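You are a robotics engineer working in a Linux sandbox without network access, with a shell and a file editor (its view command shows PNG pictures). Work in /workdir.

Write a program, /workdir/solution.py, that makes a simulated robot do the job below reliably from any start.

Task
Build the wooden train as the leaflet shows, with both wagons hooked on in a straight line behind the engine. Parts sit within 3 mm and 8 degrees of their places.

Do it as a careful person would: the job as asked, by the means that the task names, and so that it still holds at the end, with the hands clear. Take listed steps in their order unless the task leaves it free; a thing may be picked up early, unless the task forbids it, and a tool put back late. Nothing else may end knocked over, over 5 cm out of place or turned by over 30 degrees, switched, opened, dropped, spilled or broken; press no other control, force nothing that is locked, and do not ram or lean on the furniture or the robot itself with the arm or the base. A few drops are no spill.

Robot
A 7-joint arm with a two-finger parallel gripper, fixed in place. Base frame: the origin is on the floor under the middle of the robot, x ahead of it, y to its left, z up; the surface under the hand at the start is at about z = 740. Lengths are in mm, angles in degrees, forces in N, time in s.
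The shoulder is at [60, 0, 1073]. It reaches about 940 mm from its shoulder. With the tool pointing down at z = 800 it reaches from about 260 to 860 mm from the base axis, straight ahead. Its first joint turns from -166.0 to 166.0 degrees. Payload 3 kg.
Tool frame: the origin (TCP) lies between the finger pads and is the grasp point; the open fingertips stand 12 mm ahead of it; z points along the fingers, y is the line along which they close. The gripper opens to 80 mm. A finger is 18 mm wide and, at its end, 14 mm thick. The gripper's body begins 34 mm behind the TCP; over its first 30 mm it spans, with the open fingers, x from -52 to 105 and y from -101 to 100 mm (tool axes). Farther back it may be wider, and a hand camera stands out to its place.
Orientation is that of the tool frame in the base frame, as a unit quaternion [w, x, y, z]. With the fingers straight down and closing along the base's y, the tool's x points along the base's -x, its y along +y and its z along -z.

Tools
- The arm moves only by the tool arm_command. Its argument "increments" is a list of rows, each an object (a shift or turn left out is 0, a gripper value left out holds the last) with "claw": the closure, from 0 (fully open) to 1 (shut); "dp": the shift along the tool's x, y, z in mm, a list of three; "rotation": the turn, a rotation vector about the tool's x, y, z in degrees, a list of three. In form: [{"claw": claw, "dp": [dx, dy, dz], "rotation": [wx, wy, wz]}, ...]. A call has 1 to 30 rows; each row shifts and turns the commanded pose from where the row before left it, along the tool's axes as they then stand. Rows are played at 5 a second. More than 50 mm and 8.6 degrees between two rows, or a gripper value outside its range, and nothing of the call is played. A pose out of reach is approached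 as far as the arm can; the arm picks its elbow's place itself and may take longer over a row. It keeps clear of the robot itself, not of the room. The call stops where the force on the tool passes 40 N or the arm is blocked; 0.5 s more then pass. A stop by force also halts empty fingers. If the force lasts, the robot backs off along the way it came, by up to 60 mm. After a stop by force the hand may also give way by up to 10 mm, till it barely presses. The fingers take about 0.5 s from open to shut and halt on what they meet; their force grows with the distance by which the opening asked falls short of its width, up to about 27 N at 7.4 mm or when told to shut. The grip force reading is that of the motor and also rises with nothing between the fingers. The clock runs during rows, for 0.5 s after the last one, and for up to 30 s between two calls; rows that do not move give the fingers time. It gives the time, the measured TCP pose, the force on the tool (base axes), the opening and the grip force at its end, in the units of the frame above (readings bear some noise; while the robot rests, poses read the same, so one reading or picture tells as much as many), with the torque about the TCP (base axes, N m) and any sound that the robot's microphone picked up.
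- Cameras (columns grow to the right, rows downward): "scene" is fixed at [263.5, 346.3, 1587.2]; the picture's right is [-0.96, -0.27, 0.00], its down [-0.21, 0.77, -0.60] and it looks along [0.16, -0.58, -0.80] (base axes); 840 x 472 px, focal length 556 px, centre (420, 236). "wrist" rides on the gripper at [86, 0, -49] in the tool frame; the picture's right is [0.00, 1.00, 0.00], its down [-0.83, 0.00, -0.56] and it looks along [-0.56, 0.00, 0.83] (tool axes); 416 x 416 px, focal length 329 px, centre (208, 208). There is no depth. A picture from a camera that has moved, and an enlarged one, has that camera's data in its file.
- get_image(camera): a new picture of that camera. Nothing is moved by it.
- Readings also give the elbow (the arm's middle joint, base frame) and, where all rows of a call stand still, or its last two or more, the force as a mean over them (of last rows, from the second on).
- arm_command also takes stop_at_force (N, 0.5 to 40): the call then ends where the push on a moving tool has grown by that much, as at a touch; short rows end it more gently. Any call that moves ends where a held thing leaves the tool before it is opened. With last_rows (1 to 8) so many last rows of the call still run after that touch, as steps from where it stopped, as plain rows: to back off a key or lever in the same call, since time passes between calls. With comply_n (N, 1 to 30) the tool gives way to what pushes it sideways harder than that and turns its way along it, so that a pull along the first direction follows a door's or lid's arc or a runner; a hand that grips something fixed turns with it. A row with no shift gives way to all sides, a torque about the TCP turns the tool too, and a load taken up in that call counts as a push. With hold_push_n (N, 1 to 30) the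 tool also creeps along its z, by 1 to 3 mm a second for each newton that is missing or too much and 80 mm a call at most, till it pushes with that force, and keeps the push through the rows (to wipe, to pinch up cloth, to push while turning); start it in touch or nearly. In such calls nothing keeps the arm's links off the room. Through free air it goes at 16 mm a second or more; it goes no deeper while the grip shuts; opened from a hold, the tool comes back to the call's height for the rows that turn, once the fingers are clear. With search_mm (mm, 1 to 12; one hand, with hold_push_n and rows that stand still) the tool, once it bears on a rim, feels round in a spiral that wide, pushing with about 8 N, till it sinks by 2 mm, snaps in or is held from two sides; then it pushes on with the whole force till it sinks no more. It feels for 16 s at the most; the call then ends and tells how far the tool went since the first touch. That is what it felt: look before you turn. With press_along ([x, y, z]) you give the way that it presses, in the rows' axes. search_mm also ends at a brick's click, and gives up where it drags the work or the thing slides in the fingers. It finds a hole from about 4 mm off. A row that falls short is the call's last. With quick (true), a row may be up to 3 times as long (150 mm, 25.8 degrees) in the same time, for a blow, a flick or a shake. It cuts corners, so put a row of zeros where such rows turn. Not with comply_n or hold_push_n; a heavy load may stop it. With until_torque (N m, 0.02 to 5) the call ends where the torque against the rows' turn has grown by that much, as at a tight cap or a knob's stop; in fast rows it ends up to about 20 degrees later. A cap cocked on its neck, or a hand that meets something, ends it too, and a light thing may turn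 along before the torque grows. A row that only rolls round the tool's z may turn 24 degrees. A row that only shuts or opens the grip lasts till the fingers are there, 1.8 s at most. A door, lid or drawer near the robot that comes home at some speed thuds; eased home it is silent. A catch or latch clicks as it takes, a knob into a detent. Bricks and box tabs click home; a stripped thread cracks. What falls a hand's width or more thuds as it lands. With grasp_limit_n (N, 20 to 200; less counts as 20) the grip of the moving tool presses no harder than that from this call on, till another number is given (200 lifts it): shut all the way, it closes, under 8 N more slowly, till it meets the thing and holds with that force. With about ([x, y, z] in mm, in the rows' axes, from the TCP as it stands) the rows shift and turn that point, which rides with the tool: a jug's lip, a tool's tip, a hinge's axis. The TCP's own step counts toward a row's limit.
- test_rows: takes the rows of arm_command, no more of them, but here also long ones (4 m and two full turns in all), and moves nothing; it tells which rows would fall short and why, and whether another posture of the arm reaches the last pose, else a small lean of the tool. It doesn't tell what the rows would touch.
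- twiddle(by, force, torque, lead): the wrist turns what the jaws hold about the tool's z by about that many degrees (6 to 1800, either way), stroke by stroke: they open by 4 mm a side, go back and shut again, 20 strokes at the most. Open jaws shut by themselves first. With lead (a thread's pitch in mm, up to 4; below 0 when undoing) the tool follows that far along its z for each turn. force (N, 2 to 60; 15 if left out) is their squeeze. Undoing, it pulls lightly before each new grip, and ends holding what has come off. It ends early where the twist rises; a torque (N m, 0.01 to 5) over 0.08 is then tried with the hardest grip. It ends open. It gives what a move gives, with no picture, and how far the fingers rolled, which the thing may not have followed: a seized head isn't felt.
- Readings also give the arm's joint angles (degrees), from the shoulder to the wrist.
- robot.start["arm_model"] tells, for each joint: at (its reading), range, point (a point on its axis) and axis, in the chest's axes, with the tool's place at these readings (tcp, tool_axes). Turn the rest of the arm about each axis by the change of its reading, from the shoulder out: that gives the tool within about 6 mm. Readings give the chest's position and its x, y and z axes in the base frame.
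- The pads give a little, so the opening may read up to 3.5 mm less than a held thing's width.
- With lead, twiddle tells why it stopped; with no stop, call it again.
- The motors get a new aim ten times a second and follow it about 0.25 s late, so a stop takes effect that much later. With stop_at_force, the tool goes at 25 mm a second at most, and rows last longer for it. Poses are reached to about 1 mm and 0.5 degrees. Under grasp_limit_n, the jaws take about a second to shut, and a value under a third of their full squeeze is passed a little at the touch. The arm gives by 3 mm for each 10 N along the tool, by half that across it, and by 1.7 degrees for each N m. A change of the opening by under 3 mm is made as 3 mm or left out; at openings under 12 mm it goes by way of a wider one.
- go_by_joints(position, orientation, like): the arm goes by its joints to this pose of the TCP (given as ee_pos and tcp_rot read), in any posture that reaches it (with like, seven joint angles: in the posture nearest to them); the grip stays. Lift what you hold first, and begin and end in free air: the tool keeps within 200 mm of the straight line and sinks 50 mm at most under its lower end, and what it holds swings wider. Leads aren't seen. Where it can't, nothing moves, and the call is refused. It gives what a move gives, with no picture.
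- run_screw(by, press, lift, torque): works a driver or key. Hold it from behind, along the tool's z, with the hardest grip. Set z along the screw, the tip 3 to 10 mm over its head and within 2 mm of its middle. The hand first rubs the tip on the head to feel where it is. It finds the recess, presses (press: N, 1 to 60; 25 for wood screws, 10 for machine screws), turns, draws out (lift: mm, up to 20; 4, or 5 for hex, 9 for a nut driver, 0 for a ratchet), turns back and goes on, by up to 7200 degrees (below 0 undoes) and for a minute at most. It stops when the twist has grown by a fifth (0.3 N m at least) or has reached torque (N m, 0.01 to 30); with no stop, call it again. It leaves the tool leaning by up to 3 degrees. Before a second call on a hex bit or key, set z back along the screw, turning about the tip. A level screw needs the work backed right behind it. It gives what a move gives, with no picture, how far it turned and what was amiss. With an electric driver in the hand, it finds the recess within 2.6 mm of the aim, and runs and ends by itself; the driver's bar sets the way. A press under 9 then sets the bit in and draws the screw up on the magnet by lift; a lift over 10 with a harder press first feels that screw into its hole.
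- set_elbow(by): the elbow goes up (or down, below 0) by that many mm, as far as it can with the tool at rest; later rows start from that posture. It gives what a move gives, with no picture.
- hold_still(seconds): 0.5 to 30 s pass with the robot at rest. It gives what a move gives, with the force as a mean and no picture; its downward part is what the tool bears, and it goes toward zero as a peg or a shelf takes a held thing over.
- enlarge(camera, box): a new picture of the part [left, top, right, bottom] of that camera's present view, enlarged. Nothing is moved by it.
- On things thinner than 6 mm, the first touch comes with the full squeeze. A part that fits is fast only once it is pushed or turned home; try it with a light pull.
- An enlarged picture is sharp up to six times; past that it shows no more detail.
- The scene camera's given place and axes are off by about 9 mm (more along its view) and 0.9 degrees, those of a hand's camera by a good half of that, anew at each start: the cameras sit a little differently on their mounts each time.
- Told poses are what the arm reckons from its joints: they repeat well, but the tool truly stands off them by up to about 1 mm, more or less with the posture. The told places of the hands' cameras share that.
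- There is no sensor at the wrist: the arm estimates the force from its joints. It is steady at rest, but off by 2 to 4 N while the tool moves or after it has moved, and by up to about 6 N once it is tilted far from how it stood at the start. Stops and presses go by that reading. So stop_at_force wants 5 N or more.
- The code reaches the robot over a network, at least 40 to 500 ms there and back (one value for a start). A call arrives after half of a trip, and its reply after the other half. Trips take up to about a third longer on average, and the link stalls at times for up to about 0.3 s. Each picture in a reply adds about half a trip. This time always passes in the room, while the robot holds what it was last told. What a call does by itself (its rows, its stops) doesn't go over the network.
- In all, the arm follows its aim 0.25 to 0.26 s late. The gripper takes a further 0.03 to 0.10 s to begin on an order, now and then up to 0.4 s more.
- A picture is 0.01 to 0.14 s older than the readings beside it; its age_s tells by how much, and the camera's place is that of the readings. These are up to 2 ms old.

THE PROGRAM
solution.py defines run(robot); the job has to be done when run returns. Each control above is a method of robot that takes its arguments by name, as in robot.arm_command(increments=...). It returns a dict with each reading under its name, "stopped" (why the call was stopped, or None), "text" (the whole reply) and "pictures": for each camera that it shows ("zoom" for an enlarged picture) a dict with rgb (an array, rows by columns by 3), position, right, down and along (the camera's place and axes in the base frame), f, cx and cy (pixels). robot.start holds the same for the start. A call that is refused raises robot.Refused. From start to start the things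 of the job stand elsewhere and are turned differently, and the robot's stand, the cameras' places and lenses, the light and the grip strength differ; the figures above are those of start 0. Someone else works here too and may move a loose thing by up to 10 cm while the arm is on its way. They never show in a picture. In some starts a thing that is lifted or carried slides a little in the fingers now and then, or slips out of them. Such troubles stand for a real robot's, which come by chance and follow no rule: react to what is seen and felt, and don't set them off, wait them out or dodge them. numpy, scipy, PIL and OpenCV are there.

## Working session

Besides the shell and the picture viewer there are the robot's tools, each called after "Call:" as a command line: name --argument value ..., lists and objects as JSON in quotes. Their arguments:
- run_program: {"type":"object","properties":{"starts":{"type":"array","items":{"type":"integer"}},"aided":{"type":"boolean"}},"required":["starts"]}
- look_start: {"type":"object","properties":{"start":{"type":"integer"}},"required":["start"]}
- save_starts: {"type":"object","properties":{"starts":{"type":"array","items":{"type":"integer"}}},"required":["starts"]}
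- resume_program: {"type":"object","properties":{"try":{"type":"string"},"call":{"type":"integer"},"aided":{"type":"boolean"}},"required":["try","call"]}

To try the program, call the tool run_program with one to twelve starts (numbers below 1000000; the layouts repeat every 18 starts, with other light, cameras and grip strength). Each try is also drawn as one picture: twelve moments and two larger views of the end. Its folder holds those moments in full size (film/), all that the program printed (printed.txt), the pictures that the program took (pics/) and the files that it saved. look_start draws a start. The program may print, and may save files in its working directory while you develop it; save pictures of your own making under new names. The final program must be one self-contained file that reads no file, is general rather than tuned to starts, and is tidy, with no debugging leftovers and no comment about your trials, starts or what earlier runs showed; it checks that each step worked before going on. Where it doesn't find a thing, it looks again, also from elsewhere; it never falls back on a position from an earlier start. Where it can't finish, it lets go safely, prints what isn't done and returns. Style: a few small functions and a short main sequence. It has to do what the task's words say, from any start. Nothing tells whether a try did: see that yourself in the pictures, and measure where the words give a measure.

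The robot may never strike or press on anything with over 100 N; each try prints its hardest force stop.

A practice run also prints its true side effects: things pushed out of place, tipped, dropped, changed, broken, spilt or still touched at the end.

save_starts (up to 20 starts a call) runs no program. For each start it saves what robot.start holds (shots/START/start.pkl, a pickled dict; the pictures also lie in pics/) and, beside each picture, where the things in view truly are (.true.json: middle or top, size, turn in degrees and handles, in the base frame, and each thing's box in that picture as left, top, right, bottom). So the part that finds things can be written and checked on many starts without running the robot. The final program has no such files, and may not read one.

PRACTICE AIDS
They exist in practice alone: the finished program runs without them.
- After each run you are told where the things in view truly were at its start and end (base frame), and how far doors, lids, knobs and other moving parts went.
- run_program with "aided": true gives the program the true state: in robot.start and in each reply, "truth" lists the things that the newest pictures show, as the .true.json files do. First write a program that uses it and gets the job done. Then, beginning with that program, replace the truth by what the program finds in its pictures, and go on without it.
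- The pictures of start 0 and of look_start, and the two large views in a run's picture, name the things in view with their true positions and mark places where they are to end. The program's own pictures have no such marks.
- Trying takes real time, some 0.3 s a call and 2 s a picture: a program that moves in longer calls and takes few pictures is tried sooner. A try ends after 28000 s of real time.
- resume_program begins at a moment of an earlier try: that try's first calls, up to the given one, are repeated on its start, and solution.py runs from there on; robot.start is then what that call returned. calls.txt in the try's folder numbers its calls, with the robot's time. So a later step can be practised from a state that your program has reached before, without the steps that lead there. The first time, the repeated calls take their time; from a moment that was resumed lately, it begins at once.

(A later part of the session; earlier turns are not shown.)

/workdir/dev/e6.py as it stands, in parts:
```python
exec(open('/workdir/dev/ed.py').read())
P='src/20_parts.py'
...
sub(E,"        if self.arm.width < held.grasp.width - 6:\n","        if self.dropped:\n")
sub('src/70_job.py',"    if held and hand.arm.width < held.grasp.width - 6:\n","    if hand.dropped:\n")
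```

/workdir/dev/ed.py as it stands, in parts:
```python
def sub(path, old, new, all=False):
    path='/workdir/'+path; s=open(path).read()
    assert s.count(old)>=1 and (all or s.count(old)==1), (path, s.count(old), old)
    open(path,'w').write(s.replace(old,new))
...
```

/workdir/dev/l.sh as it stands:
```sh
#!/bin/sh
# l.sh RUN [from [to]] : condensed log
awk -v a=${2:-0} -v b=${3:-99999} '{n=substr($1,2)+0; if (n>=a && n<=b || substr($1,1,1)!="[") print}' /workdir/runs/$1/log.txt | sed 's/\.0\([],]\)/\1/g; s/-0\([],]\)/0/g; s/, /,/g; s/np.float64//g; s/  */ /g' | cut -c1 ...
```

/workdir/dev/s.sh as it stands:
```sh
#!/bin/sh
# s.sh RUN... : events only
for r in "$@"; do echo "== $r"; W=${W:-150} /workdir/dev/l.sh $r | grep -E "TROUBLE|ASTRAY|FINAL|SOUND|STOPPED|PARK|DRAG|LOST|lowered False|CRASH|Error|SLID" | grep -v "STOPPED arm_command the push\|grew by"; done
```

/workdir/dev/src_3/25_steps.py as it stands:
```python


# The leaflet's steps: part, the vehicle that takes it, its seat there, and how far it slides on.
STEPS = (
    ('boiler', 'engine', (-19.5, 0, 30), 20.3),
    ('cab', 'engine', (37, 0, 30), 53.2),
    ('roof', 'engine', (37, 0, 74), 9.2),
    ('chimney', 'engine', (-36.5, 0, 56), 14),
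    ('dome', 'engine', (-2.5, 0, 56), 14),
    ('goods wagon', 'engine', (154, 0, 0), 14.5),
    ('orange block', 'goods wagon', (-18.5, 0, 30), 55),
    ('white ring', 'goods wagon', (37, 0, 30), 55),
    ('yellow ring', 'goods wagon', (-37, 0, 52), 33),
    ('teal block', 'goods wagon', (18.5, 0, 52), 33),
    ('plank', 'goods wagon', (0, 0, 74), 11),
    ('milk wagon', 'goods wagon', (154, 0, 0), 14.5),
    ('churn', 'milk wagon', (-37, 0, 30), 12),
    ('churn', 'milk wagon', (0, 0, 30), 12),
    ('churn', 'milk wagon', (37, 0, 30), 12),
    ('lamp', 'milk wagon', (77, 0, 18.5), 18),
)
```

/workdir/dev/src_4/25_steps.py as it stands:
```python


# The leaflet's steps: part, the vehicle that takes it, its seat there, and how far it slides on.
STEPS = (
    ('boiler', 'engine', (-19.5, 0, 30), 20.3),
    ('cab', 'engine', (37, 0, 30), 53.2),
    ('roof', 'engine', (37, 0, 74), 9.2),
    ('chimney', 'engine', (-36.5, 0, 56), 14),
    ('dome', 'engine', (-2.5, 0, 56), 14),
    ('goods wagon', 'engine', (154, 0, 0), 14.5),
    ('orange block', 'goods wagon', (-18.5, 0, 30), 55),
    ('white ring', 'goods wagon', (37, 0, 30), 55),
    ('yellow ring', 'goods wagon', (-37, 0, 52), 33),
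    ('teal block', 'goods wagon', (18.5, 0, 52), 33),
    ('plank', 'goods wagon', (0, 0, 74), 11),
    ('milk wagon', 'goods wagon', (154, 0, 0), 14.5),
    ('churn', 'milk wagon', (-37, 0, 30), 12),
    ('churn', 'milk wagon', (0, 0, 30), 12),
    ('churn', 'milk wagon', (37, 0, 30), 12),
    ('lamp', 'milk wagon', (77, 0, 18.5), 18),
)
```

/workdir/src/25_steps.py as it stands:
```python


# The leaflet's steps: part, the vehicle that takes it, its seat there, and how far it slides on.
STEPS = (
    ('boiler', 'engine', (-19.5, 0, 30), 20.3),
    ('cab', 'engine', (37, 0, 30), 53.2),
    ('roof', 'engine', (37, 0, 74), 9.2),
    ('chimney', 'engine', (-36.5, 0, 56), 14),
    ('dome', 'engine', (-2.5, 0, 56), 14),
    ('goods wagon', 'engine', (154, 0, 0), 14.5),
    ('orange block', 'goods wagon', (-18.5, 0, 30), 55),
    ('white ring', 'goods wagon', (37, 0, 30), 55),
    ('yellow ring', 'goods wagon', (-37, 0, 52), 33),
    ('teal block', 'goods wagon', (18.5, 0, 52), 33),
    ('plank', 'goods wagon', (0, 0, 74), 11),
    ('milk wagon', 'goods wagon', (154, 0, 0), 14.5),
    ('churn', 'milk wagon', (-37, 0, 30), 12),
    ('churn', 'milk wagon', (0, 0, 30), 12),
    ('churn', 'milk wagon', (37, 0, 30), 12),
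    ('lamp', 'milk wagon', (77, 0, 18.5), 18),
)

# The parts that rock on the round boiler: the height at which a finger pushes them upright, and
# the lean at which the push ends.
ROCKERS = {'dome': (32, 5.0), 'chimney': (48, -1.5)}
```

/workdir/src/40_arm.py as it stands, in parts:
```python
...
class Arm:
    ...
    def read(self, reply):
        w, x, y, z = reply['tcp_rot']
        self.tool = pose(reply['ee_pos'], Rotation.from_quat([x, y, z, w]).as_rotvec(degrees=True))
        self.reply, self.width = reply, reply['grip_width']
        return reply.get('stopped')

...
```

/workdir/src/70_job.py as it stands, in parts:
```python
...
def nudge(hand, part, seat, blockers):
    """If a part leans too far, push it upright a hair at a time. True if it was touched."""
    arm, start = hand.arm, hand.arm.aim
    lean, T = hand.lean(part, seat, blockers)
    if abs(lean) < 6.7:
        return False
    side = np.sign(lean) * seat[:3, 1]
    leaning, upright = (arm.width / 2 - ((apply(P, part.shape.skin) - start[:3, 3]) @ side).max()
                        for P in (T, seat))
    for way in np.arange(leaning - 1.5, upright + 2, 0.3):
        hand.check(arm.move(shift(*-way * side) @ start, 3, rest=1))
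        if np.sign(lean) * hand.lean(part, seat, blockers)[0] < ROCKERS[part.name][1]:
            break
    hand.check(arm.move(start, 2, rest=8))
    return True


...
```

```bash
cd /workdir && dev/l.sh 066_start60 | grep -E "lean|NUDGE|TROUBLE|inspected|travel" | cut -c1-120
```

```text
[2 t339] travel [72,603,915,-6,0,0 err [-0.3,-0.2,-0.3,0.1,0.1,-0.1] j [72.5,20.6,-0.2,115.2,-0.1,44.2,6.3]
[5 t348] travel [72,667,915,174,0 0] err [-0.1,-0.1,-0.3,0.1,-0.4,-0.1] j [71.2,30.4,0.4,99.2,0,50.7,-174.5]
[7 t351] travel [70,653,915,126,0 0] err [-0.4,-0.1,-0.1,0 0.1,-0.1] j [77.3,28.4,-8.6,103,5.3,49,-129.7]
[8 t351] inspected 3 boiler 0.90,cab 0.82,roof 0.86,dome 0.82,chimne 0.67
[10 t361] travel [72,636,873,84,-1,-12] err [0,0,0.1,0.1,0,0 j [91.9,31.9,-19,106.4,-2.6,45.2,-78.9]
[12 t364] lean z1 dome 7.8 d -0.21 y 0.1 s 0.97 [(7.8),(-13.0),(7.8)] c8 d8
[14 t366] lean z2 dome 6.8 d 0.17 y -11.6 s 0.94 [(6.7),(-7.1),(6.8)] c8 d8
[16 t368] lean z3 dome 6.8 d 0.17 y -11.6 s 0.92 [(6.6),(-7.6),(6.8)] c8 d8
[18 t370] lean z4 dome 6.8 d 0.17 y -11.6 s 0.94 [(6.6),(-8.7),(6.8)] c8 d8
[20 t371] lean z5 dome 6.9 d -0.11 y -12.8 s 0.91 [(6.6),(-11.8),(6.9)] c8 d8
[22 t373] lean z6 dome 6.8 d -0.10 y -12.8 s 0.91 [(6.6),(-7.3),(6.8)] c8 d8
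[24 t374] lean z7 dome 6.9 d -0.11 y -12.8 s 0.91 [(6.6),(-11.5),(6.9)] c8 d8
[26 t376] lean z8 dome 4.5 d -0.82 y -13.6 s 0.92 [(4.5),(1.4),(5.2)] c8 d5
[27 t381] NUDGE dome True c8 d5
[29 t388] travel [72,667,915,175,0 0] err [0.3,0.3,0.2,-0.1,0.1,0.1] j [71.5,30.5,0.1,99.3,-0.2,50.2,-174.4]
[32 t397] travel [72,604,915,-6,0,0 err [-0.2,-0.5,-0.2,0.2,-0.1,0.1] j [72.6,20.6,-0.4,115.2,-0.1,44.2,6.2]
[34 t400] travel [74,618,915,-58,0,0 err [-0.3,-0.1,0.4,0.1,0.1,-0.1] j [80.2,23,-6.2,111.6,3.4,45.7,55.9]
[35 t400] inspected 6 boiler 0.90,cab 0.82,roof 0.84,dome 0.86,chimne 0.67
[37 t413] travel [72,636,873,84,-1,-12] err [-0.5,1,0.1,0,0.2,0] j [65.2,30.9,10.2,105.7,-23.6,48.1,-65.5]
[39 t416] lean z9 dome 5.5 d -0.52 y -0.4 s 1.00 [(5.5),(5.5),(5.5)] c8 d5
[39 t416] NUDGE dome False c8 d5
[42 t421] travel [75,640,889,81,-2,-12] err [-0.4,1.1,-0.1,-0.1,0,-0.1] j [68,30.3,10.7,104,-22.4,51,-63.8]
[44 t423] lean z10 chimney 7.7 d -0.18 y -0.6 s 0.78 [(0.5),(-8.5),(7.7)] c8 d5
[46 t425] lean z11 chimney 7.5 d -0.16 y -9.0 s 0.83 [(1.7),(-9.2),(7.5)] c8 d5
[48 t427] lean z12 chimney 7.6 d -0.16 y -9.0 s 0.79 [(1.2),(-9.3),(7.6)] c8 d5
[50 t429] lean z13 chimney 7.5 d -0.15 y -9.0 s 0.83 [(1.4),(-9.3),(7.5)] c8 d5
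[52 t430] lean z14 chimney 6.4 d -0.43 y -10.1 s 0.80 [(3.5),(-9.1),(6.4)] c7 d5
[54 t432] lean z15 chimney 6.4 d -0.43 y -10.1 s 0.83 [(3.4),(-9.2),(6.4)] c7 d5
[56 t434] lean z16 chimney 6.3 d -0.42 y -10.1 s 0.76 [(3.1),(-8.9),(6.3)] c7 d5
[58 t435] lean z17 chimney 4.6 d -0.29 y -11.1 s 0.86 [(4.1),(-8.3),(4.6)] c5 d5
[60 t437] lean z18 chimney 4.6 d -0.28 y -11.1 s 0.80 [(3.6),(-8.8),(4.6)] c5 d5
[62 t438] lean z19 chimney 4.5 d -0.27 y -11.1 s 0.84 [(3.9),(-8.7),(4.5)] c5 d5
[64 t440] lean z20 chimney 2.3 d -0.03 y -12.0 s 0.82 [(2.3),(-8.5),(7.7)] c3 d5
[66 t442] lean z21 chimney 2.3 d -0.03 y -12.0 s 0.83 [(2.3),(-8.1),(7.4)] c3 d5
[68 t443] lean z22 chimney 2.4 d -0.03 y -12.0 s 0.78 [(2.4),(-8.5),(8.6)] c3 d5
[70 t445] lean z23 chimney 2.4 d -0.04 y -12.0 s 0.78 [(2.4),(-8.8),(6.9)] c3 d5
[72 t446] lean z24 chimney 0.1 d -0.13 y -13.1 s 0.82 [(0.1),(-8.1),(9.7)] c1 d6
[74 t448] lean z25 chimney 0.1 d -0.21 y -13.1 s 0.80 [(0.1),(-8.4),(8.3)] c0 d6
[76 t450] lean z26 chimney 0.1 d -0.12 y -13.1 s 0.82 [(0.1),(-8.1),(9.1)] c0 d6
[78 t452] lean z27 chimney -1.5 d -0.42 y -14.1 s 0.80 [(-1.5),(-7.1),(10.0)] c1 d6
[79 t456] NUDGE chimney True c8 d6
[82 t465] travel [72,667,915,175,0 0] err [0.6,0.2,-0.3,0.2,0.1,0] j [71.9,30.5,-0.4,99.2,0.6,50.2,-175]
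[85 t474] travel [72,603,915,-6,0,0 err [0 0 0.1,-0.2,0,0.2] j [72.2,20.7,0,115.2,0.2,44.1,6.1]
[87 t477] travel [70,613,915,46,0,0] err [0.2,-0.3,-0.3,-0.1,0.2,0.1] j [62.4,22.3,7.8,112.8,-4.3,45.4,-43.3]
[88 t477] inspected 9 boiler 0.91,cab 0.81,roof 0.85,dome 0.81,chimne 0.70
[90 t483] travel [72,636,873,84,-1,-12] err [-0.3,-0.1,0.2,-0.2,0,-0.1] j [67.1,30.9,8,105.6,-21.6,47.8,-67.1]
[92 t485] lean z28 dome 5.5 d -0.59 y -0.3 s 0.98 [(5.5),(5.5),(5.5)] c8 d6
[92 t485] NUDGE dome False c8 d6
[95 t490] travel [75,640,889,81,-2,-12] err [-0.4,0.5,0.3,-0.2,0,-0.1] j [68.4,30.2,10.1,103.9,-21.8,50.9,-64.5]
[97 t493] lean z29 chimney 7.6 d -0.17 y -0.3 s 0.84 [(1.3),(-8.8),(7.6)] c8 d6
[99 t495] lean z30 chimney 7.5 d -0.26 y -8.6 s 0.81 [(2.0),(-9.5),(7.5)] c8 d6
[101 t497] lean z31 chimney 7.5 d -0.24 y -8.6 s 0.75 [(1.9),(-9.8),(7.5)] c8 d6
[103 t498] lean z32 chimney 7.5 d -0.20 y -9.5 s 0.82 [(1.8),(-9.7),(7.5)] c8 d6
[105 t500] lean z33 chimney 7.5 d -0.18 y -9.5 s 0.80 [(2.0),(-7.8),(7.5)] c8 d6
[107 t502] lean z34 chimney 7.4 d -0.18 y -9.5 s 0.75 [(1.9),(-8.5),(7.4)] c8 d6
[109 t503] lean z35 chimney 7.5 d -0.18 y -9.5 s 0.80 [(1.7),(-9.0),(7.5)] c8 d6
[111 t505] lean z36 chimney 5.6 d -0.23 y -10.4 s 0.74 [(2.7),(-9.1),(5.6)] c6 d6
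[113 t506] lean z37 chimney 5.6 d -0.23 y -10.4 s 0.76 [(3.2),(-9.0),(5.6)] c6 d6
[115 t508] lean z38 chimney 5.6 d -0.22 y -10.4 s 0.81 [(3.3),(-9.2),(5.6)] c6 d6
[117 t510] lean z39 chimney 3.6 d -0.36 y -11.6 s 0.77 [(3.6),(-8.4),(7.1)] c4 d6
[119 t511] lean z40 chimney 3.6 d -0.34 y -11.6 s 0.80 [(3.6),(-7.5),(6.5)] c4 d6
[121 t513] lean z41 chimney 3.6 d -0.35 y -11.6 s 0.80 [(3.6),(-7.6),(6.1)] c4 d6
[123 t515] lean z42 chimney 1.4 d -0.44 y -12.8 s 0.81 [(1.4),(-7.5),(9.9)] c2 d6
[125 t516] lean z43 chimney 1.3 d -0.41 y -12.8 s 0.80 [(1.3),(-7.2),(10.4)] c2 d6
[127 t518] lean z44 chimney 1.3 d -0.41 y -12.8 s 0.84 [(1.3),(-7.6),(9.4)] c2 d6
[129 t519] lean z45 chimney 1.3 d -0.41 y -12.8 s 0.88 [(1.3),(-7.0),(9.2)] c2 d6
[131 t521] lean z46 chimney -0.9 d -0.47 y -13.7 s 0.82 [(-0.9),(-6.7),(10.9)] c0 d6
[133 t523] lean z47 chimney -0.9 d -0.50 y -13.7 s 0.77 [(-0.9),(-6.7),(11.5)] c1 d6
[135 t524] lean z48 chimney -0.9 d -0.50 y -13.7 s 0.81 [(-0.9),(-7.1),(11.8)] c1 d6
[137 t526] lean z49 chimney -3.2 d -0.51 y -14.7 s 0.81 [(-3.2),(-3.5),(10.0)] c3 d6
[138 t531] NUDGE chimney True c3 d6
[141 t539] travel [72,667,915,175,0 0] err [0,0,-0.5,0.2,0 0.1] j [71.7,30.4,-0.1,99.3,0.2,50.4,-174.7]
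[144 t548] travel [72,603,915,-6,0,0 err [-0.2,0.1,-0.2,0.2,0.1,0.2] j [72,20.7,0.2,115,-0.4,44.4,6.6]
[146 t552] travel [74,618,915,-58,0,0 err [0.8,-0.1,-0.2,-0.1,-0.1,0.2] j [79.7,22.8,-5.6,112,3,45.2,56.4]
[147 t552] inspected 12 boiler 0.92,cab 0.80,roof 0.83,dome 0.86,chimne 0.68
[149 t564] travel [72,635,873,84,-1,-12] err [-0.4,0.3,-0.1,0 0,0.1] j [66.4,30.7,8.8,105.9,-22.5,47.6,-66.2]
[151 t566] lean z50 dome 5.9 d -0.06 y 0.0 s 1.00 [(5.9),(5.7),(5.9)] c3 d6
[151 t566] NUDGE dome False c3 d6
[154 t572] travel [75,640,889,81,-2,-12] err [-0.4,0.7,-0.3,0 0,0.1] j [67.8,30.1,10.9,104.3,-22.6,50.7,-63.6]
[156 t574] lean z51 chimney -2.8 d -0.41 y -0.2 s 0.74 [(-2.8),(-2.9),(10.5)] c3 d6
[156 t574] NUDGE chimney False c3 d6
```

```bash
cd /workdir && python3 - <<'E'
exec(open('/workdir/dev/ed.py').read())
sub('src/25_steps.py',"(48, -1.5)","(48, -2.0)")
sub('src/70_job.py',"abs(lean) < 6.7","abs(lean) < 6.5")
E
dev/build.sh
```

```text
(no output)
```

Call:
run_program --starts '[72,73,74,75,76,80,81,82]' --aided true

```text
start 72: the program ran to its end; ended at 1337 s after 776 calls; force stops 0; side effects: none; picture: runs/067_start72/film.png
truly, at the start (base frame, mm): toy engine middle [573.0, -70.0, 787.0], turned -110.0 degrees; red boiler block middle [402.0, -41.0, 760.0], turned 159.0 degrees; black chimney middle [418.0, 35.0, 762.0], turned 144.0 degrees; yellow steam dome middle [385.0, 94.0, 757.0], turned -82.0 degrees; yellow cab block middle [601.0, -205.0, 762.0], turned 5.0 degrees; black cab roof middle [304.0, -184.0, 748.0], turned -26.0 degrees; goods wagon middle [649.0, -582.0, 788.0], turned -110.0 degrees; orange long block middle [679.0, -150.0, 751.0], turned 95.0 degrees; white round block middle [413.0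, -224.0, 751.0], turned -83.0 degrees; teal long block middle [498.0, -209.0, 751.0], turned -178.0 degrees; yellow round block middle [424.0, -294.0, 751.0], turned -146.0 degrees; green plank middle [597.0, -325.0, 746.0], turned 51.0 degrees; milk wagon middle [354.0, -591.0, 767.0], turned -118.0 degrees; toy milk churn middle [449.0, -128.0, 763.0], turned -109.0 degrees; toy milk churn middle [503.0, -470.0, 763.0], turned 18.0 degrees; toy milk churn middle [305.0, -398.0, 763.0], turned 162.0 degrees
truly, at the end (base frame, mm): toy engine middle [575.0, -66.0, 787.0], turned -110.0 degrees; red boiler block middle [586.0, -34.0, 790.0], turned 69.0 degrees; black chimney middle [592.0, -18.0, 818.0], turned -19.0 degrees; yellow steam dome middle [581.0, -49.0, 813.0], turned 9.0 degrees; yellow cab block middle [568.0, -87.0, 792.0], turned 70.0 degrees; black cab roof middle [567.0, -88.0, 821.0], turned 70.0 degrees; goods wagon middle [528.0, -196.0, 788.0], turned -111.0 degrees; orange long block middle [534.0, -179.0, 781.0], turned -110.0 degrees; white round block middle [515.0, -231.0, 781.0], turned -57.0 degrees; teal long block middle [521.0, -213.0, 803.0], turned -111.0 degrees; green plank middle [527.0, -196.0, 820.0], turned 69.0 degrees; milk wagon middle [473.0, -338.0, 767.0], turned -111.0 degrees; toy milk churn middle [460.0, -373.0, 793.0], turned -178.0 degrees; toy milk churn middle [486.0, -304.0, 793.0], turned 27.0 degrees; toy milk churn middle [473.0, -339.0, 793.0], turned -175.0 degrees; orange tail lamp middle [446.0, -411.0, 776.0], turned 67.0 degrees
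done 16 real 1137 cpu 144 ['0:the arm stopped: stopped in row 5: the held thing ', '4:the arm stopped: stopped in row 6: the held thing ', 'chimney gone', 'dome gone', 'dok', 'c!', 'dok', 'cok']
[] c4 d5

start 73: the program ran to its end; ended at 1409 s after 825 calls; force stops 0; side effects: none; picture: runs/067_start73/film.png
truly, at the start (base frame, mm): toy engine middle [564.0, -131.0, 787.0], turned -80.0 degrees; red boiler block middle [586.0, 196.0, 760.0], turned -171.0 degrees; black chimney middle [445.0, -56.0, 762.0], turned 53.0 degrees; yellow steam dome middle [596.0, -280.0, 757.0], turned 13.0 degrees; yellow cab block middle [678.0, -184.0, 762.0], turned 176.0 degrees; black cab roof middle [396.0, 166.0, 748.0], turned 176.0 degrees; goods wagon middle [677.0, -534.0, 788.0], turned -110.0 degrees; orange long block middle [669.0, -24.0, 751.0], turned -9.0 degrees; white round block middle [415.0, -293.0, 751.0], turned -163.0 degrees; teal long block middle [391.0, 15.0, 751.0], turned -89.0 degrees; yellow round block middle [387.0, -413.0, 751.0], turned 122.0 degrees; green plank middle [348.0, -139.0, 746.0], turned -106.0 degrees; milk wagon middle [453.0, -585.0, 767.0], turned -59.0 degrees; toy milk churn middle [512.0, -421.0, 763.0], turned -13.0 degrees; toy milk churn middle [347.0, -288.0, 763.0], turned 157.0 degrees; toy milk churn middle [569.0, -458.0, 763.0], turned 34.0 degrees
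truly, at the end (base frame, mm): toy engine middle [567.0, -149.0, 787.0], turned -80.0 degrees; red boiler block middle [560.0, -115.0, 790.0], turned 100.0 degrees; black chimney middle [558.0, -98.0, 818.0], turned -174.0 degrees; yellow steam dome middle [564.0, -131.0, 813.0], turned 119.0 degrees; yellow cab block middle [571.0, -171.0, 792.0], turned 100.0 degrees; black cab roof middle [570.0, -171.0, 821.0], turned 100.0 degrees; goods wagon middle [589.0, -285.0, 788.0], turned -80.0 degrees; orange long block middle [587.0, -268.0, 781.0], turned 100.0 degrees; white round block middle [595.0, -323.0, 781.0], turned 174.0 degrees; teal long block middle [593.0, -305.0, 803.0], turned -80.0 degrees; yellow round block middle [583.0, -249.0, 803.0], turned 147.0 degrees; green plank middle [589.0, -287.0, 820.0], turned -80.0 degrees; milk wagon middle [615.0, -438.0, 767.0], turned -81.0 degrees; toy milk churn middle [609.0, -402.0, 793.0], turned -7.0 degrees; toy milk churn middle [621.0, -475.0, 793.0], turned 160.0 degrees; toy milk churn middle [614.0, -438.0, 793.0], turned 53.0 degrees
done 16 real 1230 cpu 188 ['6:the goods wagon is not where it was', 'chimney gone', 'dome gone', 'chimney gone', 'dome gone', 'dok', 'c!', 'dok']
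['cok'] c3 d7

start 74: the program ran to its end; ended at 924 s after 555 calls; force stops 0; side effects: none; picture: runs/067_start74/film.png
truly, at the start (base frame, mm): toy engine middle [491.0, 361.0, 787.0], turned -55.0 degrees; red boiler block middle [527.0, 486.0, 760.0], turned 176.0 degrees; black chimney middle [450.0, 596.0, 762.0], turned 71.0 degrees; yellow steam dome middle [279.0, 499.0, 757.0], turned -46.0 degrees; yellow cab block middle [215.0, 516.0, 762.0], turned 112.0 degrees; black cab roof middle [201.0, 317.0, 748.0], turned -25.0 degrees; goods wagon middle [866.0, 153.0, 788.0], turned -47.0 degrees; orange long block middle [398.0, 466.0, 751.0], turned 12.0 degrees; white round block middle [434.0, 81.0, 751.0], turned 116.0 degrees; teal long block middle [687.0, 268.0, 751.0], turned 91.0 degrees; yellow round block middle [604.0, 396.0, 751.0], turned -110.0 degrees; green plank middle [350.0, 322.0, 746.0], turned 121.0 degrees; milk wagon middle [684.0, -83.0, 767.0], turned -35.0 degrees; toy milk churn middle [448.0, 249.0, 763.0], turned 178.0 degrees; toy milk churn middle [597.0, 186.0, 763.0], turned -153.0 degrees; toy milk churn middle [624.0, 80.0, 763.0], turned 65.0 degrees
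truly, at the end (base frame, mm): toy engine middle [489.0, 364.0, 787.0], turned -55.0 degrees; red boiler block middle [470.0, 391.0, 790.0], turned -55.0 degrees; black chimney middle [460.0, 405.0, 818.0], turned 50.0 degrees; yellow steam dome middle [480.0, 377.0, 813.0], turned -72.0 degrees; yellow cab block middle [502.0, 346.0, 792.0], turned 125.0 degrees; black cab roof middle [502.0, 345.0, 821.0], turned -55.0 degrees; goods wagon middle [570.0, 250.0, 788.0], turned -55.0 degrees; orange long block middle [561.0, 264.0, 781.0], turned 125.0 degrees; white round block middle [592.0, 219.0, 781.0], turned 121.0 degrees; teal long block middle [582.0, 234.0, 803.0], turned 125.0 degrees; green plank middle [571.0, 250.0, 820.0], turned 125.0 degrees; milk wagon middle [658.0, 123.0, 767.0], turned -55.0 degrees; toy milk churn middle [680.0, 92.0, 793.0], turned 122.0 degrees; toy milk churn middle [637.0, 154.0, 793.0], turned -145.0 degrees; toy milk churn middle [657.0, 123.0, 793.0], turned 82.0 degrees; orange tail lamp middle [703.0, 59.0, 776.0], turned -171.0 degrees
done 16 real 795 cpu 94 ['2:the roof is not where it was', 'd!', 'dok', 'c!', 'dok', 'cok']
[] c2 d6

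start 75: the program ran to its end; ended at 7725 s after 3838 calls; force stops 1, the hardest at 152 N; side effects: none; picture: runs/067_start75/film.png
truly, at the start (base frame, mm): toy engine middle [397.0, 437.0, 787.0], turned -17.0 degrees; red boiler block middle [153.0, 421.0, 760.0], turned 15.0 degrees; black chimney middle [389.0, 607.0, 762.0], turned -46.0 degrees; yellow steam dome middle [594.0, 370.0, 757.0], turned 42.0 degrees; yellow cab block middle [226.0, 477.0, 762.0], turned -91.0 degrees; black cab roof middle [443.0, 226.0, 748.0], turned -58.0 degrees; goods wagon middle [827.0, 102.0, 788.0], turned -47.0 degrees; orange long block middle [249.0, 382.0, 751.0], turned 138.0 degrees; white round block middle [501.0, 338.0, 751.0], turned 44.0 degrees; teal long block middle [562.0, 458.0, 751.0], turned 41.0 degrees; yellow round block middle [797.0, 239.0, 751.0], turned -143.0 degrees; green plank middle [362.0, 238.0, 746.0], turned 44.0 degrees; milk wagon middle [714.0, 29.0, 767.0], turned -45.0 degrees; toy milk churn middle [585.0, -73.0, 763.0], turned -50.0 degrees; toy milk churn middle [784.0, 42.0, 763.0], turned 11.0 degrees; toy milk churn middle [599.0, 168.0, 763.0], turned 147.0 degrees
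truly, at the end (base frame, mm): toy engine middle [402.0, 436.0, 787.0], turned -16.0 degrees; goods wagon middle [537.0, 397.0, 788.0], turned -16.0 degrees; orange long block middle [520.0, 403.0, 781.0], turned -16.0 degrees; teal long block middle [555.0, 393.0, 803.0], turned -16.0 degrees; green plank middle [537.0, 398.0, 820.0], turned -16.0 degrees; milk wagon middle [686.0, 354.0, 767.0], turned -17.0 degrees; toy milk churn middle [722.0, 344.0, 793.0], turned -17.0 degrees; toy milk churn middle [685.0, 355.0, 793.0], turned 43.0 degrees; toy milk churn middle [650.0, 365.0, 793.0], turned 163.0 degrees; orange tail lamp middle [518.0, 49.0, 757.0], turned 51.0 degrees; goods wagon rear wheel middle [573.0, 387.0, 757.0], turned to 14.1 degrees (shut 0.0, open 360.0); milk wagon front wheel middle [651.0, 365.0, 757.0], turned to 4.1 degrees (shut 0.0, open 360.0); milk wagon rear wheel middle [721.0, 343.0, 757.0], turned to 3.5 degrees (shut 0.0, open 360.0); goods wagon front wheel middle [502.0, 408.0, 757.0], turned to 7.4 degrees (shut 0.0, open 360.0)
truly, parts that move: goods wagon rear wheel turns from 0 (shut) to 360 (open) degrees: 14.1 at the start, 14.1 to 14.1 on the way, 14.1 at the end; milk wagon front wheel turns from 0 (shut) to 360 (open) degrees: 4.1 at the start, 4.1 to 4.1 on the way, 4.1 at the end; milk wagon rear wheel turns from 0 (shut) to 360 (open) degrees: 3.5 at the start, 3.5 to 3.5 on the way, 3.5 at the end; goods wagon front wheel turns from 0 (shut) to 360 (open) degrees: 7.4 at the start, 7.4 to 7.4 on the way, 7.4 at the end
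Not done: lamp
done 15 real 8425 cpu 2980 ['3:the chimney is not where it was', '15:something is in the way', '15:the lamp is not where it was']
[] c8 d8

start 76: the program ran to its end; ended at 1108 s after 492 calls; force stops 0; side effects: none; picture: runs/067_start76/film.png
truly, at the start (base frame, mm): toy engine middle [546.0, -157.0, 787.0], turned -89.0 degrees; red boiler block middle [407.0, -57.0, 760.0], turned 87.0 degrees; black chimney middle [692.0, -136.0, 762.0], turned -150.0 degrees; yellow steam dome middle [411.0, -144.0, 757.0], turned 105.0 degrees; yellow cab block middle [624.0, -167.0, 762.0], turned -30.0 degrees; black cab roof middle [499.0, -2.0, 748.0], turned -90.0 degrees; goods wagon middle [583.0, -577.0, 788.0], turned -90.0 degrees; orange long block middle [478.0, -248.0, 751.0], turned 83.0 degrees; white round block middle [748.0, -556.0, 751.0], turned -36.0 degrees; teal long block middle [629.0, -349.0, 751.0], turned 4.0 degrees; yellow round block middle [649.0, -260.0, 751.0], turned -146.0 degrees; green plank middle [336.0, 99.0, 746.0], turned 77.0 degrees; milk wagon middle [482.0, -575.0, 767.0], turned -72.0 degrees; toy milk churn middle [422.0, -284.0, 763.0], turned -169.0 degrees; toy milk churn middle [448.0, -439.0, 763.0], turned -94.0 degrees; toy milk churn middle [508.0, -325.0, 763.0], turned -49.0 degrees
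truly, at the end (base frame, mm): toy engine middle [547.0, -156.0, 787.0], turned -89.0 degrees; red boiler block middle [546.0, -122.0, 790.0], turned 92.0 degrees; black chimney middle [547.0, -105.0, 818.0], turned -136.0 degrees; yellow steam dome middle [548.0, -138.0, 813.0], turned 60.0 degrees; yellow cab block middle [548.0, -179.0, 792.0], turned -89.0 degrees; black cab roof middle [548.0, -179.0, 821.0], turned -89.0 degrees; goods wagon middle [550.0, -296.0, 788.0], turned -89.0 degrees; orange long block middle [550.0, -278.0, 781.0], turned 91.0 degrees; white round block middle [748.0, -556.0, 751.0], turned -36.0 degrees; teal long block middle [428.0, -22.0, 751.0], turned -3.0 degrees; yellow round block middle [649.0, -260.0, 751.0], turned -146.0 degrees; green plank middle [336.0, 99.0, 746.0], turned 77.0 degrees; milk wagon middle [482.0, -575.0, 767.0], turned -72.0 degrees; toy milk churn middle [422.0, -284.0, 763.0], turned -169.0 degrees; toy milk churn middle [448.0, -439.0, 763.0], turned -94.0 degrees; toy milk churn middle [398.0, -368.0, 763.0], turned -77.0 degrees
Not done: white ring, yellow ring, teal block, plank, milk wagon, churn, churn, churn, lamp
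done 7 real 860 cpu 148 ['6:the arm stopped: stopped in row 4: the held thing ', '7:no way to move the white ring', '7:no way to move the white ring', '7:no way to move the white ring', '7:no way to move the white ring', '7:no way to move the white ring', '7:no way to move the white ring', '7:no way to move the white ring']
['7:no way to move the white ring', '7:no way to move the white ring', '7:no way to move the white ring', '7:no way to move the white ring', '7:no way to move the white ring', '7:no way to move the white ring', '7:no way to move the white ring', '7:no way to move the white ring', '7:no way to move the white ring', '7:no way to move the white ring', '7:no way to move the white ring', '7:no way to move the white ring', '7:no way to move the white ring', '7:no way to move the white ring', '7:no way to move the white ring', '7:no way to move the white ring', '7:no way to move the white ring', '7:no way to move the white ring', '7:no way to move the white ring', '7:no way to move the white ring', '7:no way to move the white ring', '7:no way to move the white ring', '7:no way to move the white ring'] c8 d8

start 80: the program ran to its end; ended at 4528 s after 2525 calls; force stops 0; side effects: ft dome on the floor; picture: runs/067_start80/film.png
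truly, at the start (base frame, mm): toy engine middle [510.0, -129.0, 787.0], turned -92.0 degrees; red boiler block middle [398.0, 8.0, 760.0], turned -143.0 degrees; black chimney middle [598.0, 173.0, 762.0], turned -175.0 degrees; yellow steam dome middle [477.0, 67.0, 757.0], turned 82.0 degrees; yellow cab block middle [639.0, -98.0, 762.0], turned 92.0 degrees; black cab roof middle [638.0, 47.0, 748.0], turned 84.0 degrees; goods wagon middle [516.0, -529.0, 788.0], turned -129.0 degrees; orange long block middle [564.0, -265.0, 751.0], turned -141.0 degrees; white round block middle [610.0, -175.0, 751.0], turned 113.0 degrees; teal long block middle [291.0, -218.0, 751.0], turned 32.0 degrees; yellow round block middle [513.0, -357.0, 751.0], turned 35.0 degrees; green plank middle [368.0, -107.0, 746.0], turned 135.0 degrees; milk wagon middle [356.0, -454.0, 767.0], turned -73.0 degrees; toy milk churn middle [394.0, -236.0, 763.0], turned -85.0 degrees; toy milk churn middle [268.0, -507.0, 763.0], turned 61.0 degrees; toy milk churn middle [643.0, -354.0, 763.0], turned 2.0 degrees
truly, at the end (base frame, mm): toy engine middle [511.0, -117.0, 787.0], turned -92.0 degrees; red boiler block middle [512.0, -84.0, 790.0], turned -92.0 degrees; black chimney middle [453.0, 61.0, 750.0], turned 43.0 degrees; yellow steam dome middle [-702.0, -756.0, 11.0], turned -122.0 degrees; yellow cab block middle [510.0, -140.0, 792.0], turned -92.0 degrees; black cab roof middle [510.0, -140.0, 821.0], turned 88.0 degrees; goods wagon middle [503.0, -255.0, 788.0], turned -94.0 degrees; orange long block middle [504.0, -238.0, 781.0], turned -94.0 degrees; teal long block middle [503.0, -274.0, 803.0], turned -93.0 degrees; yellow round block middle [506.0, -219.0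, 803.0], turned 67.0 degrees; green plank middle [504.0, -255.0, 820.0], turned 87.0 degrees; milk wagon middle [494.0, -408.0, 767.0], turned -94.0 degrees; toy milk churn middle [491.0, -446.0, 793.0], turned -140.0 degrees; toy milk churn middle [494.0, -409.0, 793.0], turned 76.0 degrees; toy milk churn middle [497.0, -371.0, 793.0], turned 34.0 degrees; orange tail lamp middle [488.0, -486.0, 776.0], turned -111.0 degrees
Not done: chimney, dome
done 14 real 3535 cpu 370 ['0:the arm stopped: stopped in row 5: the held thing ', '0:the arm stopped: stopped in row 4: the held thing ', '0:the arm stopped: stopped in row 4: the held thing ', '0:the boiler is not where it was', '0:the boiler is not where it was', '0:the boiler is not where it was', '0:the boiler is not where it was', '0:the boiler is not where it was']
['0:the boiler is not where it was', '0:the boiler is not where it was', '11:something is in the way', '13:the arm stopped: stopped in row 7: the held thing ', 'churn perched', 'churn perched', 'dome perched', 'chimney gone', 'dome gone', '14:cannot find: dome', '14:cannot find: dome', '14:cannot find: dome', '14:cannot find: dome', '14:cannot find: dome', '14:cannot find: dome', '14:cannot find: dome', '14:cannot find: dome', '14:cannot find: dome', '14:cannot find: dome', '14:cannot find: dome', '14:cannot find: dome', '14:cannot find: dome', '14:cannot find: dome', '14:cannot find: dome', '14:cannot find: dome', '14:cannot find: dome', '14:cannot find: dome', '14:cannot find: dome'] cPOP dPOP

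start 81: the program ran to its end; ended at 1010 s after 624 calls; force stops 0; side effects: none; picture: runs/067_start81/film.png
truly, at the start (base frame, mm): toy engine middle [665.0, -37.0, 787.0], turned -112.0 degrees; red boiler block middle [449.0, 19.0, 760.0], turned -151.0 degrees; black chimney middle [830.0, -59.0, 762.0], turned -171.0 degrees; yellow steam dome middle [610.0, 115.0, 757.0], turned -82.0 degrees; yellow cab block middle [790.0, -115.0, 762.0], turned -77.0 degrees; black cab roof middle [519.0, -88.0, 748.0], turned -85.0 degrees; goods wagon middle [686.0, -471.0, 788.0], turned -92.0 degrees; orange long block middle [478.0, -389.0, 751.0], turned -2.0 degrees; white round block middle [675.0, -192.0, 751.0], turned 177.0 degrees; teal long block middle [784.0, 23.0, 751.0], turned 150.0 degrees; yellow round block middle [515.0, -487.0, 751.0], turned 140.0 degrees; green plank middle [508.0, 123.0, 746.0], turned 19.0 degrees; milk wagon middle [601.0, -513.0, 767.0], turned -96.0 degrees; toy milk churn middle [774.0, -172.0, 763.0], turned -71.0 degrees; toy milk churn middle [442.0, -180.0, 763.0], turned -147.0 degrees; toy milk churn middle [425.0, -481.0, 763.0], turned 5.0 degrees
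truly, at the end (base frame, mm): toy engine middle [666.0, -34.0, 787.0], turned -112.0 degrees; red boiler block middle [678.0, -3.0, 790.0], turned -110.0 degrees; black chimney middle [684.0, 13.0, 818.0], turned -161.0 degrees; yellow steam dome middle [673.0, -19.0, 813.0], turned -150.0 degrees; yellow cab block middle [658.0, -55.0, 792.0], turned -111.0 degrees; black cab roof middle [657.0, -55.0, 821.0], turned -112.0 degrees; goods wagon middle [616.0, -163.0, 788.0], turned -111.0 degrees; orange long block middle [623.0, -147.0, 781.0], turned 69.0 degrees; white round block middle [603.0, -198.0, 781.0], turned 92.0 degrees; teal long block middle [610.0, -181.0, 803.0], turned -111.0 degrees; green plank middle [616.0, -164.0, 820.0], turned 69.0 degrees; milk wagon middle [562.0, -307.0, 767.0], turned -111.0 degrees; toy milk churn middle [548.0, -342.0, 793.0], turned -82.0 degrees; toy milk churn middle [575.0, -273.0, 793.0], turned -145.0 degrees; toy milk churn middle [561.0, -308.0, 793.0], turned 38.0 degrees; orange tail lamp middle [534.0, -380.0, 776.0], turned -154.0 degrees
done 16 real 875 cpu 111 ['1:the cab is not where it was', '4:the dome does not go into its seat', 'd!', 'dok', 'c!', 'd!', 'dok', 'cok']
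[] c3 d5

start 82: the program ran to its end; ended at 1026 s after 591 calls; force stops 0; side effects: none; picture: runs/067_start82/film.png
truly, at the start (base frame, mm): toy engine middle [559.0, -110.0, 787.0], turned -80.0 degrees; red boiler block middle [671.0, -103.0, 760.0], turned 133.0 degrees; black chimney middle [379.0, 77.0, 762.0], turned -39.0 degrees; yellow steam dome middle [668.0, -1.0, 757.0], turned -5.0 degrees; yellow cab block middle [427.0, -159.0, 762.0], turned -47.0 degrees; black cab roof middle [507.0, 171.0, 748.0], turned -77.0 degrees; goods wagon middle [674.0, -544.0, 788.0], turned -102.0 degrees; orange long block middle [573.0, -281.0, 751.0], turned -140.0 degrees; white round block middle [695.0, -289.0, 751.0], turned -100.0 degrees; teal long block middle [501.0, 36.0, 751.0], turned 22.0 degrees; yellow round block middle [331.0, -448.0, 751.0], turned 15.0 degrees; green plank middle [315.0, -82.0, 746.0], turned 87.0 degrees; milk wagon middle [429.0, -565.0, 767.0], turned -79.0 degrees; toy milk churn middle [455.0, -38.0, 763.0], turned -90.0 degrees; toy milk churn middle [344.0, -267.0, 763.0], turned 94.0 degrees; toy milk churn middle [579.0, -353.0, 763.0], turned -180.0 degrees
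truly, at the end (base frame, mm): toy engine middle [557.0, -98.0, 787.0], turned -80.0 degrees; red boiler block middle [551.0, -64.0, 790.0], turned 100.0 degrees; black chimney middle [548.0, -48.0, 818.0], turned -65.0 degrees; yellow steam dome middle [555.0, -80.0, 813.0], turned -54.0 degrees; yellow cab block middle [561.0, -120.0, 792.0], turned -80.0 degrees; black cab roof middle [561.0, -120.0, 821.0], turned -81.0 degrees; goods wagon middle [582.0, -236.0, 788.0], turned -80.0 degrees; orange long block middle [580.0, -219.0, 781.0], turned 100.0 degrees; white round block middle [588.0, -272.0, 781.0], turned -17.0 degrees; teal long block middle [585.0, -255.0, 803.0], turned -80.0 degrees; yellow round block middle [576.0, -200.0, 803.0], turned 31.0 degrees; green plank middle [582.0, -237.0, 820.0], turned 99.0 degrees; milk wagon middle [609.0, -389.0, 767.0], turned -80.0 degrees; toy milk churn middle [614.0, -426.0, 793.0], turned -122.0 degrees; toy milk churn middle [610.0, -390.0, 793.0], turned 104.0 degrees; toy milk churn middle [603.0, -353.0, 793.0], turned -180.0 degrees
done 16 real 922 cpu 102 ['2:the arm stopped: stopped in row 5: the held thing ', '8:the yellow ring is not where it was', 'd!', 'dok', 'c!', 'dok', 'cok']
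[] c3 d6
```

```bash
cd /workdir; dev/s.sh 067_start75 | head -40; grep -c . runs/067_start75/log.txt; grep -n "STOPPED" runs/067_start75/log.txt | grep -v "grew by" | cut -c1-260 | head
```

```text
== 067_start75
[99 t174] LOST chimney
[99 t174] TROUBLE the chimney is not where it was v41 [0] [0]
[113 t208] MOVE 3 chimney PARK cost 42 grip [-4,0,41] 24 from [66,734,756,50,13,16] to [73,541,781,45,-45,-44]
[185 t343] MOVE 5 teal block PARK cost 0 grip [0,0,16] 40 from [42,681,756,-2,0,0 to [23,466,756,0,0,0
[204 t375] MOVE 5 white ring PARK cost 0 grip [0,0,16] 34 from [38,557,756,127,0 0] to [68,539,756,120,0 0]
[220 t403] hold v87 [0 0 0,0 0,0] SLID [0.6,0.1,-0.5,0,-2.7,0] sup 0.72/0.64 n 28 sh 0.62 w 34.0
[242 t440] MOVE 6 orange block PARK cost 27 grip [0,0,16] 72 from [64,427,756,-17,0,0 to [65,416,756,90,0,0]
[433 t748] MOVE 15 lamp PARK cost 0 grip [0,0,25] 19 from [8,465,765,-52,0,0 to [8,462,765,-45,0,0
[451 t786] MOVE 15 lamp PARK cost 0 grip [0,0,25] 19 from [8,463,765,-14,0,0 to [8,462,765,-15,0,0
[470 t825] MOVE 15 lamp PARK cost 0 grip [0,0,25] 19 from [8,463,765,135,0 0] to [8,462,765,135,0 0]
[489 t868] MOVE 15 lamp PARK cost 0 grip [0,0,25] 19 from [8,463,765,74,0,0] to [8,462,765,75,0,0]
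[508 t907] MOVE 15 lamp PARK cost 0 grip [0,0,25] 19 from [8,463,765,119,0 0] to [8,462,765,120,0 0]
[527 t946] MOVE 15 lamp PARK cost 0 grip [0,0,25] 19 from [8,463,765,134,0 0] to [8,462,765,135,0 0]
[546 t984] MOVE 15 lamp PARK cost 0 grip [0,0,25] 19 from [8,463,765,-31,0,0 to [8,462,765,-30,0,0
[565 t1027] MOVE 15 lamp PARK cost 0 grip [0,0,25] 19 from [8,463,765,-60,0,0 to [8,462,765,-60,0,0
[589 t1070] MOVE 15 lamp PARK cost 0 grip [0,0,25] 19 from [8,462,765,61,0,0] to [8,462,765,60,0,0]
[608 t1110] MOVE 15 lamp PARK cost 0 grip [0,0,25] 19 from [8,463,765,-46,0,0 to [8,462,765,-45,0,0
[629 t1153] MOVE 15 lamp PARK cost 0 grip [0,0,25] 19 from [8,462,765,76,0,0] to [8,462,765,75,0,0]
[648 t1195] MOVE 15 lamp PARK cost 0 grip [0,0,25] 19 from [8,463,765,-31,0,0 to [8,462,765,-30,0,0
[667 t1237] MOVE 15 lamp PARK cost 0 grip [0,0,25] 19 from [8,462,765,-59,0,0 to [8,462,765,-60,0,0
[686 t1276] MOVE 15 lamp PARK cost 0 grip [0,0,25] 19 from [8,462,765,2,0,0] to [8,462,765,0,0,0]
[696 t1306] hold v263 [0 0,0 0 0 0 SLID [1.4,0.3,1.3,0.1,-4.4,0.1] sup 1.00/0.51 n 28 sh 0.45 w 18.1
[705 t1315] MOVE 15 lamp PARK cost 0 grip [0,0,25] 19 from [8,463,765,134,0 0] to [8,462,765,135,0 0]
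[724 t1357] MOVE 15 lamp PARK cost 0 grip [0,0,25] 19 from [8,463,765,-31,0,0 to [8,462,765,-30,0,0
[743 t1399] MOVE 15 lamp PARK cost 0 grip [0,0,25] 19 from [8,463,765,-45,0,0 to [8,462,765,-45,0,0
[759 t1432] hold v287 [0 0 0,0 0,0 SLID [-2.2,0.3,-0.2,-0.2,5.9,-0.1] sup 1.00/0.52 n 28 sh 0.52 w 18.1
[762 t1435] MOVE 15 lamp PARK cost 0 grip [0,0,25] 19 from [8,461,765,-59,0,0 to [8,462,765,-60,0,0
[782 t1473] MOVE 15 lamp PARK cost 0 grip [0,0,25] 19 from [8,463,765,62,0,0] to [8,462,765,60,0,0]
[801 t1514] MOVE 15 lamp PARK cost 0 grip [0,0,25] 19 from [8,463,765,134,0 0] to [8,462,765,135,0 0]
[820 t1553] MOVE 15 lamp PARK cost 0 grip [0,0,25] 19 from [8,463,765,-31,0,0 to [8,462,765,-30,0,0
[839 t1595] MOVE 15 lamp PARK cost 0 grip [0,0,25] 19 from [8,463,765,-45,0,0 to [8,462,765,-45,0,0
[849 t1621] STOPPED arm_command stopped in row 1: the force on the tool passed its limit at 152 N (the readings are from after the stop); the commande
[853 t1625] TROUBLE something is in the way v322 [0.09,0.09] [0.97]
[869 t1669] LOST lamp
[869 t1669] TROUBLE the lamp is not where it was v329 [0] [0]
[884 t1701] MOVE 15 lamp PARK cost 2 grip [0,0,30] 19 from [6,466,770,100,0 0] to [6,461,770,105,0 0]
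[903 t1743] MOVE 15 lamp PARK cost 2 grip [0,0,30] 19 from [6,461,770,120,0 0] to [6,461,770,120,0 0]
[922 t1779] MOVE 15 lamp PARK cost 2 grip [0,0,30] 19 from [6,461,770,-31,0,0 to [6,461,770,-30,0,0
[941 t1819] MOVE 15 lamp PARK cost 2 grip [0,0,30] 19 from [6,461,770,-30,0,0 to [6,461,770,-30,0,0
4233
945:[849 t1621] STOPPED arm_command stopped in row 1: the force on the tool passed its limit at 152 N (the readings are from after the stop); the commanded pose is now the measured one [0.1, 0.1, -1.0] 18.1
```

```bash
cd /workdir && dev/s.sh 067_start80 | cut -c1-130 | head -60
```

```text
== 067_start80
[45 t95] STOPPED arm_command stopped in row 5: the held thing left the tool; the commanded pose is now the measured one [-1.6,-1.8
[45 t97] TROUBLE the arm stopped: stopped in row 5: the held thing left the tool; the commanded pose is now the measured one v20 [
[47 t100] LOST boiler
[69 t148] STOPPED arm_command stopped in row 4: the held thing left the tool; the commanded pose is now the measured one [-2.3,-0.
[69 t150] TROUBLE the arm stopped: stopped in row 4: the held thing left the tool; the commanded pose is now the measured one v28 
[71 t153] LOST boiler
[95 t203] STOPPED arm_command stopped in row 4: the held thing left the tool; the commanded pose is now the measured one [-1.8,-1.
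[95 t205] TROUBLE the arm stopped: stopped in row 4: the held thing left the tool; the commanded pose is now the measured one v37 
[96 t206] LOST boiler
[110 t240] MOVE 0 boiler PARK cost 101 grip [1,0 14] 44 from [13,316,766,6,-18,-2] to [-3,356,766,-90,0 18]
[125 t276] hold v49 [0,0,0,0 0,0] SLID [-1,0.3,-1.5,-0.1,0.1,0.5] sup 0.72/0.60 n 28 sh 0.59 w 43.1
[128 t280] MOVE 0 boiler PARK cost 109 grip [-3,0,15] 44 from [-3,356,765,90,0,-39] to [-44,440,782,180,-37,0
[141 t306] hold v54 [0,0 0 0 0,0] SLID [0.2,-0.4,6.1,0.3,1.2,0 sup 0.74/0.60 n 28 sh 0.46 w 43.4
[145 t311] hold v56 [0,0,0,0 0 0] SLID [0.2,-0.2,-0.2,0 -1.3,0.1] sup 0.75/0.66 n 28 sh 0.46 w 43.4
[148 t315] MOVE 0 boiler PARK cost 139 grip [-13,0,20] 43.99603462569573 from [-45,448,788,1,20,0] to [-44,461,771,44,-40,-39]
[167 t349] LOST boiler
[167 t349] TROUBLE the boiler is not where it was v64 [0.05] [0.08]
[176 t369] LOST milk wagon
[176 t369] LOST lamp
[194 t423] MOVE 0 boiler PARK cost 91 grip [0 -1,14] 70 from [-52,434,766,-30,-8,5] to [-46,423,766,-90,0 9]
[207 t452] hold v81 [0,0,0 0 0 0 SLID [0.3,-3.6,1.4,-0.8,0.2,-0.2] sup 0.71/0.44 n 28 sh 0.43 w 70.3
[214 t461] MOVE 0 boiler PARK cost 116 grip [-2,0,12] 44 from [-45,426,768,179,-30,0] to [-1,356,783,-92,2,46]
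[219 t476] LOST boiler
[219 t476] TROUBLE the boiler is not where it was v85 [0.39] [0.92]
[239 t523] LOST boiler
[239 t523] TROUBLE the boiler is not where it was v93 [0.36] [0.95]
[258 t565] LOST boiler
[258 t565] TROUBLE the boiler is not where it was v101 [0.33] [0.95]
[278 t609] LOST boiler
[278 t609] TROUBLE the boiler is not where it was v109 [0.36] [0.95]
[292 t642] MOVE 0 boiler PARK cost 123 grip [-2,0,14] 44 from [-46,426,766,179,-27,0] to [-1,356,782,-92,2,49]
[314 t687] MOVE 0 boiler PARK cost 64 grip [-2,0,21] 44 from [-1,354,777,88,-2,-60] to [-3,355,766,180,-23,0
[321 t702] LOST boiler
[321 t702] TROUBLE the boiler is not where it was v125 [0.32] [0.91]
[329 t722] LOST roof
[329 t722] LOST churn
[351 t781] MOVE 0 boiler PARK cost 150 grip [-13,0,20] 43.99603462569573 from [-2,357,788,197,-19,-6] to [-2,356,771,89,-1,-56]
[357 t797] LOST boiler
[357 t797] TROUBLE the boiler is not where it was v139 [0.07] [0.14]
[367 t821] LOST roof
[367 t821] LOST churn
[415 t923] MOVE 0 boiler PARK cost 61 grip [-2,0,21] 44 from [2,278,777,8,-59,-8] to [-3,355,766,180,-23,0
[427 t949] hold v167 [0 0,0,0 0 0 SLID [-0.9,-0.1,0.9,-0.1,-1.9,0 sup 0.83/0.48 n 28 sh 0.57 w 43.4
[431 t954] hold v169 [0 0 0,0 0,0] SLID [1.5,0.2,-0.7,0 -4.7,-0.1] sup 0.86/0.86 n 28 sh 0.60 w 43.4
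[445 t976] hold v174 [0,0 0 0 0 0] SLID [0.2,-0.2,-5.8,0.2,-0.8,-0.5] sup 0.88/0.23 n 28 sh 0.46 w 42.3
[545 t1163] MOVE 5 orange block PARK cost 36 grip [0,0,25] 40 from [-28,572,765,70,4,11] to [-3,566,765,0,12,0
[563 t1197] MOVE 5 yellow ring PARK cost 0 grip [0,0,16] 34 from [-39,579,756,7,0,0] to [2,385,756,0,0,0]
[632 t1321] hold v243 [0 0,0,0,0,0 SLID [0.3,-0.4,-0.8,-0.1,-2.4,-0.1] sup 0.83/0.70 n 28 sh 0.76 w 32.8
[670 t1391] hold v257 [0,0 0 0,0 0] SLID [-0.3,-0.3,-3.3,0.2,1.7,-0.9] sup 0.84/0.82 n 28 sh 0.59 w 39.2
[701 t1443] TROUBLE something is in the way v269 [0.27,0.57] [0.64,0.86]
[724 t1495] hold v277 [0,0 0,0 0,0] SLID [-0.4,0.5,-4.5,-0.1,0.2,-1] sup 0.69/0.23 n 28 sh 0.63 w 51.8
[772 t1559] STOPPED arm_command stopped in row 7: the held thing left the tool; the commanded pose is now the measured one [-0.8,0
[772 t1559] SOUND heard: thud
[772 t1562] TROUBLE the arm stopped: stopped in row 7: the held thing left the tool; the commanded pose is now the measured one v2
[773 t1563] LOST churn
[787 t1598] MOVE 13 churn PARK cost 65 grip [-4,0,28] 26 from [-38,427,757,3,15,1] to [-30,304,771,-45,-43,43]
[823 t1653] hold v313 [0 0,0 0,0 0] SLID [-0.6,-0.1,-2.2,0.4,12.4,0 sup 0.92/0.65 n 28 sh 0.46 w 24.9
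[846 t1691] hold v322 [0 0,0 0 0 0] SLID [-2.3,-0.3,-4,0.2,16.3,0.1] sup 0.88/0.22 n 28 sh 0.48 w 24.9
[860 t1716] ASTRAY churn [7.3,-3.1,8.4,33.7,3,-166.7]
```

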